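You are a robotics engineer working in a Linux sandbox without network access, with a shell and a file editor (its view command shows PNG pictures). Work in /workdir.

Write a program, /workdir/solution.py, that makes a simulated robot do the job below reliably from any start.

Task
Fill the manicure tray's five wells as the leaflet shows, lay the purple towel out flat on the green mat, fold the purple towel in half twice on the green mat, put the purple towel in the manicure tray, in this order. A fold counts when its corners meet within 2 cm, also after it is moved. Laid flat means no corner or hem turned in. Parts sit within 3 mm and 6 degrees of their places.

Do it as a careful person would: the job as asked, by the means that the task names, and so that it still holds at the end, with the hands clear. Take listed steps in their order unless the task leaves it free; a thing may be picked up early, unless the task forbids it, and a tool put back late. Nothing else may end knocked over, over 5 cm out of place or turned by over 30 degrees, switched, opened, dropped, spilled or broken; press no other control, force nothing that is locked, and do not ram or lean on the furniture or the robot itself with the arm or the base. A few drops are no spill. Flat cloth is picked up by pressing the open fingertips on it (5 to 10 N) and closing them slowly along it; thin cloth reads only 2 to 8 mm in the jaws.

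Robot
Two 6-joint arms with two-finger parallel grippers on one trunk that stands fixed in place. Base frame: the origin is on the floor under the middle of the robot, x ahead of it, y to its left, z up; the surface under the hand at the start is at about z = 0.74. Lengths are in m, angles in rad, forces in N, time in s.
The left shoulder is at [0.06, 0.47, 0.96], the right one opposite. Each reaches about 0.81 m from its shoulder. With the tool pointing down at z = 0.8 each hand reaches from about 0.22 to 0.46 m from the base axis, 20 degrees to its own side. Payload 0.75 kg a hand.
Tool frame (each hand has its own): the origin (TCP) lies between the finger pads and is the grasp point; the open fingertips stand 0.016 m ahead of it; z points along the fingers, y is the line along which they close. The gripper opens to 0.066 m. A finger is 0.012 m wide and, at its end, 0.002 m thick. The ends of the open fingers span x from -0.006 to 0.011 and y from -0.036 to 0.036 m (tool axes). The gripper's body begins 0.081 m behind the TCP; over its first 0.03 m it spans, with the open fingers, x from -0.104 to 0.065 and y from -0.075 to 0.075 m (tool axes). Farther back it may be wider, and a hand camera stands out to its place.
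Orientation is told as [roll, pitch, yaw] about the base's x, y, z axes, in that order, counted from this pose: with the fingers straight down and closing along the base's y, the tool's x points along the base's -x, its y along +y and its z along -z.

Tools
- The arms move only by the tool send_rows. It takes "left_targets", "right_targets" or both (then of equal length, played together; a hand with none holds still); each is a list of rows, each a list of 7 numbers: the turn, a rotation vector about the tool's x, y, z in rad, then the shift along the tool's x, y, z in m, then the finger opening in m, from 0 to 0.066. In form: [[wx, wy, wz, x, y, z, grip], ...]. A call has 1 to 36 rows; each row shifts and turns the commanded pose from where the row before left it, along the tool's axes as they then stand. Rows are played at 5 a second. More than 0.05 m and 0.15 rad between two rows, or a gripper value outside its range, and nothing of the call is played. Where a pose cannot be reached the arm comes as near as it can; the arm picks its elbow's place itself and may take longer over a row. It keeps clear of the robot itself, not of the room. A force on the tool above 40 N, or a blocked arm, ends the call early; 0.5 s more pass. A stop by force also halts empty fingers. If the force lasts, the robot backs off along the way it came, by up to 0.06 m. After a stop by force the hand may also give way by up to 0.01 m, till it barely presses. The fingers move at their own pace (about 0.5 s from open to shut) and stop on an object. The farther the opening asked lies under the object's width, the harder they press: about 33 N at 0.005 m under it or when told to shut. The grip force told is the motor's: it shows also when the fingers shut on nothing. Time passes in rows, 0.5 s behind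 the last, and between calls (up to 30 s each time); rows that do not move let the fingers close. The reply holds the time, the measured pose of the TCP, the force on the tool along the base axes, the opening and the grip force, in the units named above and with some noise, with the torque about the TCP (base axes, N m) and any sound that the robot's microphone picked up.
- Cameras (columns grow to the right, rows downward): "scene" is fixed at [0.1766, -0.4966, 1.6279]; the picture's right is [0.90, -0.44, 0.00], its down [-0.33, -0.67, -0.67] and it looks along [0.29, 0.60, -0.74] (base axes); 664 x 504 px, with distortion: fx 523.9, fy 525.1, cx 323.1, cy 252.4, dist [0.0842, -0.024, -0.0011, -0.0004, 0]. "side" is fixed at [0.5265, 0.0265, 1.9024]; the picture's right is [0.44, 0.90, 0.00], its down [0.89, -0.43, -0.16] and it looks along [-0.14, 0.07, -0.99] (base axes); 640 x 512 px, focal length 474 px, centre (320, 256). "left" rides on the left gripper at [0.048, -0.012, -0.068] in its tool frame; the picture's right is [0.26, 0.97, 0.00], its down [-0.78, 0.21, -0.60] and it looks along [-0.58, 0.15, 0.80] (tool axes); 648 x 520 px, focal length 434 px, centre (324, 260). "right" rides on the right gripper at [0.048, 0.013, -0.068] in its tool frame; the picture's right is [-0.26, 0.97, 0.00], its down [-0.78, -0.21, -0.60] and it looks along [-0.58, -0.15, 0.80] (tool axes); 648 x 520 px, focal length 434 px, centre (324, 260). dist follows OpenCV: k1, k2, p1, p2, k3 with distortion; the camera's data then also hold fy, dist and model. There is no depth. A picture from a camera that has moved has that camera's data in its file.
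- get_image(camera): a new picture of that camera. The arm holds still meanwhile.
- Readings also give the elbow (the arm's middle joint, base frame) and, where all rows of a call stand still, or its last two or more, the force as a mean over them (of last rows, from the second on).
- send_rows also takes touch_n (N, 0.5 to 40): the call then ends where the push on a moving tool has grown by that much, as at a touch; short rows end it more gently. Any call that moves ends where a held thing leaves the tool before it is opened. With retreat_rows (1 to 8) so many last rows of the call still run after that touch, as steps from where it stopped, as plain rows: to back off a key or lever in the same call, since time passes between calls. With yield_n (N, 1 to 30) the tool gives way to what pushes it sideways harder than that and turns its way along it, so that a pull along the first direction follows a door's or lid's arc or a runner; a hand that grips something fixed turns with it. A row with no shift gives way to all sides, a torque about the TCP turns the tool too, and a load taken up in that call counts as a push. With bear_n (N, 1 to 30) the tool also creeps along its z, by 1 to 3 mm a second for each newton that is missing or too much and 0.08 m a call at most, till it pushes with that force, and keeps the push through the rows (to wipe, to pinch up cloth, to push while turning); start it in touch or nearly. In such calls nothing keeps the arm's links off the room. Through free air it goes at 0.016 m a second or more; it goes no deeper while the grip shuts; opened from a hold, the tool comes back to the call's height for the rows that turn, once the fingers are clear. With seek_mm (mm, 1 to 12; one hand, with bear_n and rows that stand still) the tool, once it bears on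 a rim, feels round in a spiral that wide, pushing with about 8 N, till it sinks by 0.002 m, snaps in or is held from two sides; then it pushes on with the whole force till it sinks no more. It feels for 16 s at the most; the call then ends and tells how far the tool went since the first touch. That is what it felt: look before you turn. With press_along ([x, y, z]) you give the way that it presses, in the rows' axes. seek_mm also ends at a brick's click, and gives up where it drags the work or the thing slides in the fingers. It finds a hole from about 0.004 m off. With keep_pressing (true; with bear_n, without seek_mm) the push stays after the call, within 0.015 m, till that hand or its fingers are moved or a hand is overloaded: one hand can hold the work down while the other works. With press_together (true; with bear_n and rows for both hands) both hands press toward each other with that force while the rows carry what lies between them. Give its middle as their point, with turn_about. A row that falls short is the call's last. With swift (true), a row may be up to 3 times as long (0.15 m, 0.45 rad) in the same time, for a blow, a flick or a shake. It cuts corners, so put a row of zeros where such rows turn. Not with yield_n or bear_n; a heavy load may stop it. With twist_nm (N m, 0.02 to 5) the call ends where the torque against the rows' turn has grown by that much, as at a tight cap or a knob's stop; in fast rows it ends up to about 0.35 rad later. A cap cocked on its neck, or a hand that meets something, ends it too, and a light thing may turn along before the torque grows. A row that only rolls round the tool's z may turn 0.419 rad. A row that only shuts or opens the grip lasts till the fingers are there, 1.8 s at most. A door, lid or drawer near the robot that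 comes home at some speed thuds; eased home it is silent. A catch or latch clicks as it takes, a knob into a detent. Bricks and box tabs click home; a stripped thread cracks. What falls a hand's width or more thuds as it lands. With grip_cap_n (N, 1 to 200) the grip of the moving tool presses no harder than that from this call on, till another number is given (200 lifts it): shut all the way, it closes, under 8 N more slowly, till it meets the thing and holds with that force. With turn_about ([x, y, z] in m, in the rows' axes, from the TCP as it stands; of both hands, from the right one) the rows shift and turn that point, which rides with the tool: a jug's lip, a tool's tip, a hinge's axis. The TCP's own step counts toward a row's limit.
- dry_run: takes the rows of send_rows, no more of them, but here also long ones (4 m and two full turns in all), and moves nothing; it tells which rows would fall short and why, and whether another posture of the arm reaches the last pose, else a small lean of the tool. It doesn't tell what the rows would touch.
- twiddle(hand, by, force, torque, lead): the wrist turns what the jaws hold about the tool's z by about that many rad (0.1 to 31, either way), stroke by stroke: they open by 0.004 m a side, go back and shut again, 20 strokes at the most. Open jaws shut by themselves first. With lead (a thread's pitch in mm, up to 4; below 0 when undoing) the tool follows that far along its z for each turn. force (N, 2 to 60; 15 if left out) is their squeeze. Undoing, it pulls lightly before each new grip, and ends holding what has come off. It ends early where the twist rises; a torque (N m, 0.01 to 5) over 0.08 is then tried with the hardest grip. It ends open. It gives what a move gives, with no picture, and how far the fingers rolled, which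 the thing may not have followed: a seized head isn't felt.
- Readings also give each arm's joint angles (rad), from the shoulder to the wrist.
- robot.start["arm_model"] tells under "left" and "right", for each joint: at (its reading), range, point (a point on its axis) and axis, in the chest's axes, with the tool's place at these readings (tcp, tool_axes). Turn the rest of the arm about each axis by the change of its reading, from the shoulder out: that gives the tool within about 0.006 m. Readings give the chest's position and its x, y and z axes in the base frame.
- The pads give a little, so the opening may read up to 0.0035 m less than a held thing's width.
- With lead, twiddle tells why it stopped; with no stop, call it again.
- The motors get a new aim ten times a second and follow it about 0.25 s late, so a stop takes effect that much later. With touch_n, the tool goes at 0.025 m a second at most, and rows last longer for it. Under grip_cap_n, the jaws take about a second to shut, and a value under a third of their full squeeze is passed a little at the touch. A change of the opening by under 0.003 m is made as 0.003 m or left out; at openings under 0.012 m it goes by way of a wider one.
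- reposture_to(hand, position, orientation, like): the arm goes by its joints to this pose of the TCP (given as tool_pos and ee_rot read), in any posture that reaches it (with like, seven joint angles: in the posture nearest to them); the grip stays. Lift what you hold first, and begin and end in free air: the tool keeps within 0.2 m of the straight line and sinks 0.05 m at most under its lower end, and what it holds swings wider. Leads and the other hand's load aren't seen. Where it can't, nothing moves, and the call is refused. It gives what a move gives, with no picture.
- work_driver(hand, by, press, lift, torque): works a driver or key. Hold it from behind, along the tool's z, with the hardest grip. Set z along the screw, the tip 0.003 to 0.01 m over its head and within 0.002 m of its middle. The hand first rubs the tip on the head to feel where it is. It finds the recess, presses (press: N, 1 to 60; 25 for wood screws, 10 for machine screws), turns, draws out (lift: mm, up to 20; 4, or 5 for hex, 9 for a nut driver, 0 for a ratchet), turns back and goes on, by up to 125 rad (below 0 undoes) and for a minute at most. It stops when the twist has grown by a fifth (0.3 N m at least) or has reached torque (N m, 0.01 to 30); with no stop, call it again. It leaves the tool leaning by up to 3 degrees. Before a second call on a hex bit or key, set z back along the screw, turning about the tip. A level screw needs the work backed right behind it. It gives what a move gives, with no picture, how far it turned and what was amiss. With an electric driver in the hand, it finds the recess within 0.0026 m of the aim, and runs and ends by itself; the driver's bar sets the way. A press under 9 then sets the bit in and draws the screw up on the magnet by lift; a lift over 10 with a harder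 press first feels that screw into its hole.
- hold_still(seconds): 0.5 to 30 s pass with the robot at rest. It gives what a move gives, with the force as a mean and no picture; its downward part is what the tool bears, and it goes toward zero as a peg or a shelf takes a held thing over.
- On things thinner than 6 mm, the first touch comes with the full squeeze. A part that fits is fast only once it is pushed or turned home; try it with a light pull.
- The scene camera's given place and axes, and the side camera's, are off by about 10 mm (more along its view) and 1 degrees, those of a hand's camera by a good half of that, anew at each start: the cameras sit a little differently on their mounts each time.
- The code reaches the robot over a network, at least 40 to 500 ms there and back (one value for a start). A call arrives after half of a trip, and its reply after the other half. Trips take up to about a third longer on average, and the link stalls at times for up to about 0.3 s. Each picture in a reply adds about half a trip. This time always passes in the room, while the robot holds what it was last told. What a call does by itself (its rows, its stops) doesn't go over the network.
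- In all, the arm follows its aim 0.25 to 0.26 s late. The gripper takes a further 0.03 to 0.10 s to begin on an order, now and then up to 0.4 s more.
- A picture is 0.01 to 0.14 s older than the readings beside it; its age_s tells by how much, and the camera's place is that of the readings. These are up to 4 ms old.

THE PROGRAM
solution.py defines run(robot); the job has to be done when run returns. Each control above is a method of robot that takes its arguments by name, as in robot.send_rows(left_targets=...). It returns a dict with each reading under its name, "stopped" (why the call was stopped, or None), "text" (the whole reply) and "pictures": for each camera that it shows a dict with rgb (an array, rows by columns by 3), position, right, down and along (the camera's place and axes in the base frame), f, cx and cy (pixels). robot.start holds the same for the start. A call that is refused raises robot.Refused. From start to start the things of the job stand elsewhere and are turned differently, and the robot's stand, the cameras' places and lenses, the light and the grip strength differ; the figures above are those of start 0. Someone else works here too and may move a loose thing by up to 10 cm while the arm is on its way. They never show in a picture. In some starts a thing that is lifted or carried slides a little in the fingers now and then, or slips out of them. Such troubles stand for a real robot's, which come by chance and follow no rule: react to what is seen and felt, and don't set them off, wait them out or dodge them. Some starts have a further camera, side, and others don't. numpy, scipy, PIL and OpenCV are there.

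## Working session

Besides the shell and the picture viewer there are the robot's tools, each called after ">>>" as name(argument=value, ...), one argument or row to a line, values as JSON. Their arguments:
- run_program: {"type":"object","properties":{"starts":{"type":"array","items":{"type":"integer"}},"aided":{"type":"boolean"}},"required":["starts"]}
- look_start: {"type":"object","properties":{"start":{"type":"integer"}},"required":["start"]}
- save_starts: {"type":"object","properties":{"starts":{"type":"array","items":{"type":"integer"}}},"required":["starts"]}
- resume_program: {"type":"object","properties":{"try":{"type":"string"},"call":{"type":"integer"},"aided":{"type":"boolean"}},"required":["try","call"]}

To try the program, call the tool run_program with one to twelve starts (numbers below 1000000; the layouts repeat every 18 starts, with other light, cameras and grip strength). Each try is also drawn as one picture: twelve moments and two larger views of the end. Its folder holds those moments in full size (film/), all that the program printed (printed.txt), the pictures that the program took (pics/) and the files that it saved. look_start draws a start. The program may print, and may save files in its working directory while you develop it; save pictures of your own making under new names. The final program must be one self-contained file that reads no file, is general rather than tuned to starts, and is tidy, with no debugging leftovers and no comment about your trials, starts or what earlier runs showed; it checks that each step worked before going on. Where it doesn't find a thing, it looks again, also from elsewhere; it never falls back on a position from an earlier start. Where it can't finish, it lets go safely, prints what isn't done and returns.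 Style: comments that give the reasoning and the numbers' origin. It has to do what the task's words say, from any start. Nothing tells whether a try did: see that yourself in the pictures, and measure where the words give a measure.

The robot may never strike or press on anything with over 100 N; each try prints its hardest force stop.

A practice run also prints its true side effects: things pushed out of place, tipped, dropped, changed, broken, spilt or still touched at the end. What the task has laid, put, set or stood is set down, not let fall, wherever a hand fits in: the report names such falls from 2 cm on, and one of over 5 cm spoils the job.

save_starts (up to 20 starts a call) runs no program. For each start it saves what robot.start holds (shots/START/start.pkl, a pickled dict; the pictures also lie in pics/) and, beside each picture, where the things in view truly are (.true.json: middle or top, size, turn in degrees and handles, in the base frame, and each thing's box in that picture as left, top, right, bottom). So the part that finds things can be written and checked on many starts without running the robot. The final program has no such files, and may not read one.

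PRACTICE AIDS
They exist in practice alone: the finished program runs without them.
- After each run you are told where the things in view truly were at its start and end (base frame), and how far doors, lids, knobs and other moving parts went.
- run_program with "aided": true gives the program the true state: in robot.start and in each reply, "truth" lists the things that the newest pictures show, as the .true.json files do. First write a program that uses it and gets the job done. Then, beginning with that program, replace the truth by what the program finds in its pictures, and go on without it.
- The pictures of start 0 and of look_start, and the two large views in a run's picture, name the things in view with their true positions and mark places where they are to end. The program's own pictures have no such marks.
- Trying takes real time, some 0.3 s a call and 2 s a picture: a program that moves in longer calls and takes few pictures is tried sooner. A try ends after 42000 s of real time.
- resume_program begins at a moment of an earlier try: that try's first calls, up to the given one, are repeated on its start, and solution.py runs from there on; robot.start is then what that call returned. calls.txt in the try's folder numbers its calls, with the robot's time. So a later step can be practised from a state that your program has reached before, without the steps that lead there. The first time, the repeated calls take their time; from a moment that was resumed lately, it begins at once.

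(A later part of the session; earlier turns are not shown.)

```bash
cd /workdir && cat src/d_rig.py && ls shots | wc -l && ls shots | tr '\n' ' ' && cat dev.py && cat mk.sh && cat exp/dbg.py exp/e23.py
```

```text
# ======================================================================================
# Moving the arms
# ======================================================================================

OTHER = {"left": "right", "right": "left"}
SOFTNESS = np.array([0, 0.0025, 0.0023, 0.023, 0.01, 0])   # rad per N m by which each joint reads off its command


class Setback(Exception):
    """A step went wrong in a way that a fresh look and a new attempt may mend."""


class Failure(Exception):
    """The job cannot be finished."""


def box_points(low, high, spacing):
    """Points that cover the surface of a box."""
    axes = [np.linspace(a, b, max(2, int(round((b - a) / spacing)) + 1)) for a, b in zip(low, high)]
    points = np.stack(np.meshgrid(*axes), axis=-1).reshape(-1, 3)
    return points[np.any((points == low) | (points == high), axis=1)]


def finger_points():
    points = []
    for z in (0.016, 0.010, 0.003, -0.005, -0.014, -0.024, -0.034, -0.045, -0.057, -0.07):
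        x0, x1, y0, y1 = (np.interp(-z, -FINGER[:, 0], FINGER[:, i]) for i in range(1, 5))
        points += [[x, y, z] for x in np.linspace(x0, x1, 2 + int((x1 - x0) / 0.011)) for y in (y0, y1)]
    return np.array(points)


# The rigid parts of a hand in its tool frame, measured in the other hand's pictures:
# rail, motor and wrist, the bracket on one side, the camera on the other.
HAND_BOXES = (((-0.025, -0.075, -0.105), (0.025, 0.075, -0.081)), ((-0.035, -0.035, -0.235), (0.035, 0.035, -0.105)),
              ((-0.106, -0.028, -0.148), (-0.05, 0.028, -0.103)), ((0.04, -0.025, -0.092), (0.066, 0.025, -0.068)))
HAND_POINTS = np.vstack([box_points(low, high, 0.024) for low, high in HAND_BOXES])
FINGER_POINTS = finger_points()
ELBOW_POINTS = 0.06 * np.vstack([np.eye(3)[:2], -np.eye(3)[:2]])


def jaw_points(width):
    one = FINGER_POINTS + [0, width / 2, 0]
    return np.vstack([one, one * [1, -1, 1]])


def arm_points(side, tool):
    """Points on the hand, without its fingers, on the forearm's underside and flanks, and round the elbow."""
    q = joints_for(side, tool)
    elbow = SHOULDER[side] + turn_z(MIRROR[side] * q[0]) @ turn([0, q[1], 0]) @ UPPER_ARM
    spine = np.linspace(tool.outer([0, 0, -HAND]), elbow, 10)[:7]
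    flank = 0.04 * at_height(left_of(outward(side, elbow)), 0.0)
    return np.vstack([tool.outer(HAND_POINTS), spine - 0.035 * UP, spine + flank, spine - flank, elbow + ELBOW_POINTS])


def box_distance(points, low, high):
    beyond = np.maximum(np.asarray(low) - points, points - np.asarray(high))
    return norm(np.maximum(beyond, 0)) + np.minimum(beyond.max(axis=-1), 0)


class Rig:
    """The robot, driven by true tool poses in the table's frame."""

    def __init__(self, robot):
        self.robot, self.reply = robot, robot.start
        self.cal = Calibration(robot.start)
        self.fixed_cameras = [name for name in robot.start["pictures"] if name not in SHOULDER]
        self.command = {side: read_pose(self.reply, side) for side in SHOULDER}   # rows count from this
        self.aim = dict(self.command)                          # where each tool is meant to be
        self.trim = {side: np.zeros(6) for side in SHOULDER}   # extra command that overcomes friction
        self.grip = {side: OPEN for side in SHOULDER}
        self.adrift = set(SHOULDER)                            # arms whose command is only guessed
        self.gains = {}

    # ---- sensing ----

    def tool(self, side):
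        return self.cal.true_tool(side, read_pose(self.reply, side), read_joints(self.reply, side))

    def width(self, side):
        return self.reply[side + "_width"]

    def look(self, camera, picture=None):
        picture = picture or self.robot.get_image(camera=camera)["pictures"][camera]
        view = View(camera, picture, self.gains.get(camera))
        self.gains[camera] = view.gains
        if camera in SHOULDER:
            view.joints = read_joints(self.reply, camera)
            self.hide_fingers(view, self.width(camera))
        view.pose, view.tray = self.cal.camera_pose(view), self.cal.frame("tray")
        for side in SHOULDER.keys() - {camera}:
            self._hide_arm(view, side)
        return view

    def hide_fingers(self, view, width):
        for sign in (-1, 1):
            for i in range(4):
                corners = view.project(finger_corners(FINGER[i:i + 2], width, sign), self.cal.mount[view.camera])
                view.hidden |= grown(hull_mask(view.shape, corners), 3 if i == 0 else 8)

    def _hide_arm(self, view, side):
        tool = self.tool(side)
        joints = joint_frames(side, read_joints(self.reply, side))[0]
        cube = box_points([-0.045] * 3, [0.045] * 3, 1)
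        solids = [tool.outer(box_points(low, high, 1)) for low, high in HAND_BOXES]
        solids += [tool.outer(finger_corners(FINGER, self.width(side), sign)) for sign in (-1, 1)]
        solids += [np.vstack([cube + joints[i], cube + joints[i + 1]]) for i in (1, 2)]
        mask = np.zeros(view.shape, bool)
        for solid in solids:
            if view.pose.inner(solid)[:, 2].min() > 0.03:
                mask |= hull_mask(view.shape, view.project(solid))
        view.hidden |= grown(mask, 3)

    # ---- moving ----

    def follow(self, paths, step=0.03, grips=None, rest=0, **options):
        """Take one or both tools through their lists of poses, in step with each other.

        `step` is the most metres per row, `grips` the openings to reach evenly on the way,
        and `rest` the number of still rows at the end.
        """
        for side in paths:
            if read_joints(self.reply, side)[2] < JOINT_LOW[2]:   # the elbow is straight, or bent the wrong way
                self.refresh_command(side, 0.04)
        lines = {side: [self.command[side]] + [self._command_for(side, pose) for pose in path] for side, path in paths.items()}
        # Rows that each leg needs; a row may turn by 0.15 rad at the most.
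        legs = np.max([[max(norm(b.p - a.p) / step, norm(a.twist_to(b)[:3]) / min(0.14, 8 * step), 1e-6)
                        for a, b in zip(line, line[1:])] for line in lines.values()], axis=0)
        stops = np.r_[0, np.cumsum(legs)]
        count = int(np.ceil(stops[-1]))
        progress = np.interp(np.linspace(0, stops[-1], count + 1), stops, np.arange(len(stops)))
        rows = {}
        for side, line in lines.items():
            poses = [line[int(s)].blend(line[min(int(s) + 1, len(line) - 1)], s % 1) for s in progress]
            poses[1:-1] = [drawn_in(side, pose) for pose in poses[1:-1]]
            openings = np.interp(progress[1:], [0, len(line) - 1], [self.grip[side], {**self.grip, **(grips or {})}[side]])
            moves = [a.inv() @ b for a, b in zip(poses, poses[1:])]
            rows[side] = [[*turn_of(move.R), *move.p, opening] for move, opening in zip(moves, openings)]
            rows[side] += [[0.0] * 6 + [openings[-1]]] * rest
            self.command[side], self.aim[side] = line[-1], paths[side][-1]
        self._play(rows, options)

    def _command_for(self, side, tool):
        """What to command so that the tool is at a pose once the arm has sagged under its weight."""
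        read = self.cal.reading_for(side, tool)
        q = joints_for(side, read)
        frames = joint_frames(side, q)
        sag = frames[2].twist_to(joint_frames(side, q + SOFTNESS * gravity_torques(*frames))[2])
        return within_reach(side, read.nudged(self.trim[side] - sag))

    def set_jaws(self, openings, **options):
        """Run each named hand's jaws through its list of openings; the arms hold still."""
        self._play({side: [[0.0] * 6 + [opening] for opening in series] for side, series in openings.items()}, options)

    def _play(self, rows, options):
        for first in range(0, len(next(iter(rows.values()))), 36):   # a call takes 36 rows at the most
            targets = {side + "_targets": np.array(part[first:first + 36], float).tolist() for side, part in rows.items()}
            self.reply = self.robot.send_rows(**targets, **options)
            self.grip.update({side: targets[side + "_targets"][-1][6] for side in rows})
            if self.reply["stopped"] or any("out of reach" in key for key in self.reply):   # the call ended early
                lack = max(norm(self.miss(side)[3:]) for side in rows)
                for side in rows:
                    self.command[side], self.aim[side] = read_pose(self.reply, side), self.tool(side)
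                    self.trim[side][:] = 0
                    self.adrift.add(side)
                if self.reply["stopped"] or lack > 0.05:
                    raise Setback(f"a move ended early: {self.reply['stopped'] or 'it led out of reach'}")
                return

    def move(self, side, pose, step=0.03, **options):
        self.follow({side: [pose]}, step, **options)

    def refresh_command(self, side, spare=0.004):
        """Make the commanded pose known by naming it outright, with that much of the arm's stretch to spare."""
        pose = within_reach(side, drawn_in(side, self.command[side], spare))
        with contextlib.suppress(self.robot.Refused):   # the guess is good to a centimetre, which the trim makes up for
            self.reply = self.robot.reposture_to(
                hand=side, position=pose.p.tolist(), like=np.insert(joints_for(side, pose), 2, 0.0).tolist(),
                orientation=Rotation.from_matrix(pose.R @ DOWN_POSE).as_euler("xyz").tolist())
            self.command[side] = read_pose(self.reply, side) if self.reply["stopped"] else pose
            self.adrift = self.adrift | {side} if self.reply["stopped"] else self.adrift - {side}

    def miss(self, side):
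        """The twist from where the tool is to where it is meant to be."""
        return self.tool(side).twist_to(self.aim[side])

    def retrim(self, side, gain=0.85):
        """Lean the command against the soft joints' lag, for the moves that follow."""
        limit = np.r_[[0.06] * 3, [0.025] * 3]
        self.trim[side] = np.clip(self.trim[side] + gain * self.miss(side), -limit, limit)

    def creep(self, goals, shares, step=0.02):
        """Go straight to the goals in stages, and trim after each.

        Friction holds a joint back by the same amount as long as it keeps its direction,
        so what one stage measures is right for the next.
        """
        starts = dict(self.aim)
        for share in shares:
            self.follow({side: [starts[side].blend(goal, share)] for side, goal in goals.items()}, step)
            for side in goals:
                self.retrim(side)
20
0 1 10 11 12 13 14 15 16 17 18 19 2 3 4 5 6 7 8 9 import json,pickle,cv2,numpy as np
from mont import mont
def load(s):
    st=pickle.load(open(f'shots/{s}/start.pkl','rb'))
    seen={}
    for c in st['pictures']:
        for t in json.load(open(f'shots/{s}/pics/000_{c}.true.json'))['things']:
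            seen[t['name']+('T' if 'top' in t else '')]=t
    return st,seen
def loadpic(path):
    p=json.load(open(path[:-4]+'.json')); p={k:(np.array(v) if isinstance(v,list) else v) for k,v in p.items()}
    p['rgb']=cv2.imread(path)[:,:,::-1].copy(); return p
def proj(p,P):
    R=np.array([p['right'],p['down'],p['along']]); X=(np.array(P)-p['position'])@R.T
    x=X[:,:2]/X[:,2:]
    if 'dist' in p:
        k1,k2,p1,p2,k3=p['dist']; r2=(x**2).sum(1,keepdims=True)
        x=x*(1+k1*r2+k2*r2**2)
    return x*[p['f'],p.get('fy',p['f'])]+[p['cx'],p['cy']],X[:,2]
def rect(c,size,yaw,z,n=40):
    a=np.radians(yaw);R=np.array([[np.cos(a),-np.sin(a)],[np.sin(a),np.cos(a)]])
    C=np.array([[1,1],[1,-1],[-1,-1],[-1,1],[1,1]])*np.array(size[:2])/2@R.T+c[:2]
    P=np.vstack([np.linspace(C[i],C[i+1],n) for i in range(4)])
    return np.c_[P,np.full(len(P),z)]
import glob,os
def lib():
    return ''.join(open(f).read() for f in sorted(glob.glob('/workdir/src/*.py')))
def views_of(run,G):
    L=pickle.load(open(f'/workdir/runs/{run}/log.pkl','rb'))
    class A:
        log=L
        def __len__(s):return len(L)
        def __getitem__(s,i):
            e=L[i];p=dict(e['pic']);p['rgb']=cv2.imdecode(p['rgb'],1)
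            v=G['View'](e['cam'],p,e['gains']);v.pose=G['Pose'](*e['pose']);v.hidden=np.unpackbits(e['hidden'])[:v.shape[0]*v.shape[1]].reshape(v.shape)>0
            v.joints=e["joints"];x=e["x"][e["slot"]["tray"]];v.tray=G["Pose"]([x[0],x[1],.74],G["turn_z"](x[2]));v.e=e;v.bgr=p['rgb'][:,:,::-1].copy();v.idx=i;return v
    return A()
def dots(im,P,c=(0,0,255),r=1):
    for q in np.reshape(P,(-1,2)): cv2.circle(im,tuple(np.clip(np.round(q),-1e4,1e4).astype(int).tolist()),r,c,-1)
    return im
#!/bin/sh
cd /workdir; cat src/*.py exp/dbg.py exp/$1.py > solution.py; python3 -c "exec(open('solution.py').read())"; date

# ---- development only ----
import pickle, time, traceback
np.set_printoptions(precision=1, suppress=True, linewidth=200)
LOG=[]; TRUTH={}; T0=time.time()
def T_up(r):
    for t in r.get('truth') or []: TRUTH[t['name']+('T' if 'top' in t else '')]=t
class Spy:
    def __init__(s,robot): s._r=robot; s.start=robot.start; s.Refused=robot.Refused; s.n=0; s.t=0; T_up(robot.start)
    def __getattr__(s,name):
        def f(**kw):
            s.n+=1; r=getattr(s._r,name)(**kw); T_up(r); s.t=r.get('t',s.t)
            if name=='get_image': s.pic=r['pictures'][kw['camera']]
            ex={k:r[k] for k in r if k not in s.start and 'allow' not in k and 'mean' not in k and k not in('taken','truth','stops so far')}
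            if ex or r['stopped']: note('!!',name,r['stopped'],ex)
            return r
        return f
SPY=None
import builtins
NOTES=[]
def note(*a): NOTES.append(' '.join(map(str,(f'[{SPY.n} {SPY.t:.0f}s v{len(LOG)}]',)+a)))
def print(*a,**k): note('##',*a)
_look=Rig.look
def look(self,camera,picture=None):
    v=_look(self,camera,picture); p=dict(picture or SPY.pic)
    p['rgb']=cv2.imencode('.jpg',p['rgb'],[cv2.IMWRITE_JPEG_QUALITY,93,cv2.IMWRITE_JPEG_SAMPLING_FACTOR,cv2.IMWRITE_JPEG_SAMPLING_FACTOR_444])[1]
    v.idx=len(LOG); e=dict(n=SPY.n,cam=camera,pic=p,truth=dict(TRUTH),x=self.cal.x.copy(),slot=self.cal.slot,tools={k:(self.tool(k).p,self.tool(k).R,self.width(k)) for k in SHOULDER})
    LOG.append(e); v.entry=e; LIVE.add(v)
    return v
import weakref
LIVE=weakref.WeakSet()
cv2.setNumThreads(1)
View.__del__=lambda v:hasattr(v,"entry") and freeze(v)
def freeze(v): v.entry.update(pose=(v.pose.p,v.pose.R),gains=v.gains,hidden=np.packbits(v.hidden),joints=v.joints)
Rig.look=look
def dump():
    for v in LIVE: freeze(v)
    pickle.dump(LOG,open('log.pkl','wb'))
def spied(f):
    def run(robot):
        global SPY
        SPY=Spy(robot)
        try: f(SPY)
        except Exception: note(traceback.format_exc()[-900:]);builtins.print(traceback.format_exc()[-200:])
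        dump(); note('end real',round(time.time()-T0),'cpu',round(time.process_time()),'MB',__import__('resource').getrusage(0).ru_maxrss//1000);open('notes.txt','w').write('\n'.join(NOTES)+'\n');builtins.print(NOTES[-1])
    return run
NM=dict(zip(PARTS,['remover bottle','nail buffer block','cuticle cream jar','red polish bottle','pink polish bottle']))
def true_pose(b,part):
    if NM[part] not in TRUTH: return None
    W=b.mat@Pose(at_height(TRUTH['green matT']['top'],.74),np.eye(3)).inv();t=TRUTH[NM[part]]
    return W@Pose(t['centre'],turn_z(np.radians(t['yaw']-90))),t['tilt']
def vs_truth(b,part,pose):
    t=true_pose(b,part)
    if t is None: return ''
    return 'err',(pose.outer(UP*part.height/2)-t[0].p)*1000,'yaw %.0f'%np.degrees(wrap(heading(pose.R[:,0])-heading(t[0].R[:,0]),np.pi/2 if part.square else 2*np.pi)),'tilt %.0f/%s'%(np.degrees(np.arccos(min(1,pose.R[2,2]))),t[1])
def hook(cls,name,after=None,before=None):
    f=getattr(cls,name)
    def g(self,*a,**k):
        if before: before(self,*a)
        r=f(self,*a,**k)
        if after: after(self,r,*a)
        return r
    setattr(cls,name,g)
_fp=fit_part;LAST=[0]
def fit_part(views,part,guesses,modes):
    pose,c=_fp(views,part,guesses,modes);LAST[0]=round(float(c),2)
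    for v in views: v.entry['fit']=(PARTS.index(part),pose.p,pose.R,c,guesses[0].p,guesses[0].R,np.array(modes))
    return pose,c
hook(Filling,'locate',lambda s,r,p:note('locate',p.name,r.p*1000,LAST,*vs_truth(s.bench,p,r)))
hook(Filling,'plan',lambda s,r,*a:note('plan',r[0],'lean',LEANS[r[1][1]],r[2].p*1000))
hook(Filling,'expect',lambda s,r,k,*a:note('expect',LAST,'miss',s.rig.miss(k)*1000))
hook(Filling,'measure_hold',lambda s,r,k,*a:note('hold',LAST,'w %.1f'%(s.rig.width(k)*1000),s.bench.loads[k][1].p*1000,'miss',s.rig.miss(k)*1000,*vs_truth(s.bench,s.bench.loads[k][0],r)))
hook(Filling,'release',before=lambda s,k,p:note('release miss',s.rig.miss(k)*1000,'tray',s.rig.cal.x[s.rig.cal.slot['tray']]*1000))
hook(Bench,'sweep',before=lambda s:note('sweep'))
def _mv(s,r,paths,step=0.03,*a):
    if step<=0.01 and VERB: note('   miss',*[s.miss(k)*1000 for k in paths])
VERB=[1]
hook(Rig,'follow',_mv)
def _tr(s,r,views):
    W=s.mat@Pose(at_height(TRUTH['green matT']['top'],.74),np.eye(3)).inv() if TRUTH else None
    for v in views: v.entry['x']=s.cal.x.copy()
    if W and VERB:
        t=W.inv()@s.tray;tt=TRUTH['manicure tray'];note('   reg',r,'tray err',(t.p-tt['centre'])[:2]*1000,'%.1f'%(np.degrees(heading(t.R[:,0]))-tt['yaw']),tt['centre'])
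hook(Bench,'register',_tr)
import os,glob
def _enc(o):
    if isinstance(o,Pose): return ('P',o.p,o.R)
    if isinstance(o,Part): return ('Q',PARTS.index(o))
    if isinstance(o,dict): return ('D',[(_enc(k),_enc(v)) for k,v in o.items()])
    return ('V',o)
def _dec(o):
    return Pose(o[1],o[2]) if o[0]=='P' else PARTS[o[1]] if o[0]=='Q' else {_dec(k):_dec(v) for k,v in o[1]} if o[0]=='D' else o[1]
def ckpt(b,tag,**extra):
    g=b.rig
    d=dict(tag=tag,t=SPY.t,q=np.r_[g.reply['left_joint angles'],g.reply['right_joint angles']],cal=_enc(vars(g.cal)),places=_enc(b.places),extra=_enc(extra),truth=dict(TRUTH),reply={k:v for k,v in g.reply.items() if k!='pictures'},
           rig=_enc({k:v for k,v in vars(g).items() if k not in('robot','reply','cal')}))
    pickle.dump(d,open(f'ckpt_{SPY.n}.pkl','wb'));note('CKPT',tag)
def restore(robot):
    s=robot.start;best=None
    C=[pickle.load(open(f,'rb')) for f in glob.glob('/workdir/runs/*/ckpt_*.pkl')] if not EMB else pickle.loads(__import__('base64').b64decode(EMB))
    q=np.r_[s['left_joint angles'],s['right_joint angles']] if 'left_joint angles' in s else None
    d=min(C,key=lambda d:abs(d['t']-s['t'])*.01+(0 if q is None else norm(d['q']-q)))
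    note('restored',d['tag'],d['t'],s['t'],None if q is None else norm(d['q']-q))
    g=Rig.__new__(Rig);vars(g).update(_dec(d['rig']));g.robot=robot;g.reply=d['reply'];g.cal=Calibration.__new__(Calibration);vars(g.cal).update(_dec(d['cal']))
    g.adrift|=set(SHOULDER)
    b=Bench(g);b.places=_dec(d['places']);TRUTH.update({**d['truth'],**TRUTH})
    return b,d['tag'],_dec(d['extra'])
EMB=None
def tw():
    t=TRUTH.get('purple towel')
    return '' if not t else ' '.join(','.join('%d'%round(x*1000-(740 if i==2 else 0)) for i,x in enumerate(c)) for c in t['own_corners'])+' open %s top %d'%(t['lies_open'],t['top_z']*1000-740)
SPYPICS=[1]
def _spy(s,tag,sides):
    if SPYPICS:
        for k in sides: s.rig.look(k)
    note('  ',tag,*['%s w%.1f f%.0f miss%s F%s'%(k[0],s.rig.width(k)*1000,s.rig.reply[k+'_finger_force'],s.rig.miss(k)[3:]*1000,s.rig.reply[k+'_contact_force']) for k in sides],tw())
Hands.spy=_spy
def _fpr(s,r,views,*a):
    for v in views: v.entry['pts']=[(at_height(s.outline[::2],MAT_Z+.002),(0,255,255))]
    note('footprint %.4f'%s.area,*['%d,%d:%d'%(*(c[0]*1000),np.degrees(c[2])) for c in s.corners()[:7]],'|',tw())
hook(Footprint,'__init__',_fpr)
hook(Towel,'hang',lambda s,r,k:note('hang',k,'L %.3f'%r,'nip',s.rig.tool(k).outer(NIP)*1000-[0,0,740],tw()))
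hook(Towel,'free_hem',lambda s,r,f:note('free_hem',r and ({k:p.wide.p*1000 for k,p in r[0].items()},r[1:])))
hook(Towel,'lies_flat',lambda s,r,f:note('flat?',r,*(f.quad()*1000),cdist(f.quad(),f.outline).min(1)*1000))
_fc=find_corners
def find_corners(views,frame):
    r=_fc(views,frame);note('corners',*[','.join('%d'%round(x) for x in (p+[0,0,frame.p[2]-.74])*1000) for p in r])
    for v in views: v.entry.update(insp=((frame.p[:2],towards(heading(frame.R[:,0])+.85)),frame.p[2]))
    return r
hook(Towel,'loose_corners',lambda s,r,c:note('RESULT      measured %.1f'%(pdist(r).max()*1000)))
hook(Footprint,'oblong',before=lambda s,z,p:note('oblong',norm(s.quad()-np.roll(s.quad(),-1,0))*1000,'gap',np.percentile(hull_gap(s.outline,s.quad()),[0,100])*1000))
hook(Bench,'tray_in_place',lambda s,r,v:r or note('tray NOT in place'))
for _n in ('fold_lengthwise','fold_across','draw_near','stow'):
    hook(Towel,_n,before=lambda s,q,*a,_n=_n:(note('quad',*(q*1000)),ckpt(s.bench,_n,q=(q,*a) if a else q)))
hook(Towel,'open_out',before=lambda s,f:ckpt(s.bench,'open_out',at=f.middle))
hook(Towel,'spread',before=lambda s,*a:ckpt(s.bench,'spread',at=s.last_seen))
def _spy(s,tag,sides):
    if tag in SPYPICS:
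        for k in sides: s.rig.look(k)
    note('  ',tag,*['%s w%.1f nip%s miss%s'%(k[0],s.rig.width(k)*1000,(s.rig.tool(k).outer(NIP)*1000-[0,0,740]).round().astype(int),(s.rig.miss(k)[3:]*1000).round().astype(int)) for k in sides],tw() if tag in SPYPICS else '')
Hands.spy=_spy
SPYPICS=['up','laid','high','draped']

def truthc(b):
    W=b.mat@Pose(at_height(TRUTH['green matT']['top'],.74),np.eye(3)).inv()
    return W.outer(np.array(TRUTH['purple towel']['own_corners']))
ORDER=[None]
def result(t,tag,q=None):
    if 'purple towel' not in TRUTH: return
    C=truthc(t.bench)*1000
    if tag=='fold1':
        F=ORDER[0]; o=np.argsort(F[:,1]); r,l=o[:2],o[2:]
        r=r[np.argsort(-F[r,0])]; l=l[np.argsort(F[l,0])]; ORDER.append(np.r_[r,l]); TRUTH['order']=ORDER[-1]
    C=C[TRUTH['order']]
    ax=np.array(axes_of(q))
    if norm(q[1]-q[0])>norm(q[3]-q[0]): ax=ax[::-1]
    D=(C[:,:2]-np.array(q[0])*1000)@ax.T
    f=lambda v:','.join('%d'%round(x) for x in v)
    note('RESULT',tag,'A',f(D[0]-D[1]),'B',f(D[3]-D[2]),*(['B-A',f((D[2]+D[3]-D[0]-D[1])/2),'SPREAD %.0f'%cdist(D,D).max()] if tag!='fold1' else []),'|',*[f(np.r_[d,c[2]-740]) for d,c in zip(D,C)],'|',*[f((p-q[0])@ax.T*1000) for p in q[1:]],'turn %.0f'%np.degrees(heading(ax[0])))
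hook(Towel,'fold_lengthwise',lambda s,r,q:result(s,'fold1',r),lambda s,q:TRUTH and ORDER.__setitem__(0,truthc(s.bench)))
hook(Towel,'fold_across',lambda s,r,q:result(s,'fold2',r))
hook(Towel,'lay_packet',lambda s,r,c,w:result(s,'stow' if c[1]>.3 else 'even',r))
def _hand(s,q):
    if 'purple towel' in TRUTH:
        C=truthc(s.bench);note('RESULT hand %+d'%np.sign(np.cross(C[1]-C[0],C[2]-C[1])[2]))
hook(Towel,'fold_lengthwise',before=_hand)
hook(Towel,'swing_packet',lambda s,r,*a:note('   w %.1f'%(s.rig.width('left')*1000)))
ATTEMPTS=4

_bc=ground_corners;INSP=[]
def ground_corners(views,frame,ground):
    b=ground.__self__
    if 'order' in TRUTH: INSP.append(dict(v=[v.idx for v in views],frame=(frame.p,frame.R),T=frame.inner(truthc(b)[TRUTH['order']]),x=b.cal.x.copy(),slot=b.cal.slot));pickle.dump(INSP,open('insp.pkl','wb'))
    r=_bc(views,frame,ground);note('bottom',*(r*1000).round(),'views',*['%s%d/%d'%(v.camera[0],np.degrees(heading(-frame.inner(v.pose.p))),np.degrees(np.arcsin(unit(frame.inner(v.pose.p)+[0,0,.018])[2]))) for v in views]);return r
hook(Hands,'press_down',lambda s,r,t,h:s.spy('down',t))
hook(Hands,'pinch',lambda s,r,p:s.spy('up',p))
hook(Hands,'settle',lambda s,r,p:s.spy('laid',p))
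SPYPICS=[];TMAX=2600;ATTEMPTS=30
def _pd(s):
    if SPY.t>TMAX-350 and not s.hands.holding: raise Failure('time')
hook(Towel,'put_down',before=_pd)
hook(Towel,'first_pinch',lambda s,r,f:note('first',r[0],r[1].opening))
hook(Towel,'lay_packet',lambda s,q,c,w:note('RESULT brim',*(s.bench.tray.inner(at_height(q,0.))[:,:2]*1000).round(),'land',(q[0]-c)@np.array([w,left_of(w)]).T*1000))
@spied
def run(robot):
    VERB.clear()
    b=Bench(Rig(robot));f=Filling(b);f.run();t=Towel(b)
    try:
        while True: t.run(time.monotonic());note('RESULT ACCEPT %.1f'%(pdist(truthc(b)[:,:2]).max()*1000));f.check()
    except Failure as e: note('##',e)
```

>>> save_starts(
  starts=[105,20,21,22,23,24,25,26,27,28,29,30,31,32,33,34,35,36,37,38],
)

```text
shots/105: start.pkl, pics/000_scene.true.json, pics/000_right.true.json, pics/000_left.true.json, pics/000_side.true.json
shots/20: start.pkl, pics/000_scene.true.json, pics/000_right.true.json, pics/000_left.true.json, pics/000_side.true.json
shots/21: start.pkl, pics/000_scene.true.json, pics/000_right.true.json, pics/000_left.true.json, pics/000_side.true.json
shots/22: start.pkl, pics/000_scene.true.json, pics/000_right.true.json, pics/000_left.true.json, pics/000_side.true.json
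shots/23: start.pkl, pics/000_scene.true.json, pics/000_right.true.json, pics/000_left.true.json, pics/000_side.true.json
shots/24: start.pkl, pics/000_scene.true.json, pics/000_right.true.json, pics/000_left.true.json, pics/000_side.true.json
shots/25: start.pkl, pics/000_scene.true.json, pics/000_right.true.json, pics/000_left.true.json, pics/000_side.true.json
shots/26: start.pkl, pics/000_scene.true.json, pics/000_right.true.json, pics/000_left.true.json, pics/000_side.true.json
shots/27: start.pkl, pics/000_scene.true.json, pics/000_right.true.json, pics/000_left.true.json, pics/000_side.true.json
shots/28: start.pkl, pics/000_scene.true.json, pics/000_right.true.json, pics/000_left.true.json, pics/000_side.true.json
shots/29: start.pkl, pics/000_scene.true.json, pics/000_right.true.json, pics/000_left.true.json, pics/000_side.true.json
shots/30: start.pkl, pics/000_scene.true.json, pics/000_right.true.json, pics/000_left.true.json, pics/000_side.true.json
shots/31: start.pkl, pics/000_scene.true.json, pics/000_right.true.json, pics/000_left.true.json, pics/000_side.true.json
shots/32: start.pkl, pics/000_scene.true.json, pics/000_right.true.json, pics/000_left.true.json, pics/000_side.true.json
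shots/33: start.pkl, pics/000_scene.true.json, pics/000_right.true.json, pics/000_left.true.json, pics/000_side.true.json
shots/34: start.pkl, pics/000_scene.true.json, pics/000_right.true.json, pics/000_left.true.json, pics/000_side.true.json
shots/35: start.pkl, pics/000_scene.true.json, pics/000_right.true.json, pics/000_left.true.json, pics/000_side.true.json
shots/36: start.pkl, pics/000_scene.true.json, pics/000_right.true.json, pics/000_left.true.json, pics/000_side.true.json
shots/37: start.pkl, pics/000_scene.true.json, pics/000_right.true.json, pics/000_left.true.json, pics/000_side.true.json
shots/38: start.pkl, pics/000_scene.true.json, pics/000_right.true.json, pics/000_left.true.json, pics/000_side.true.json
```

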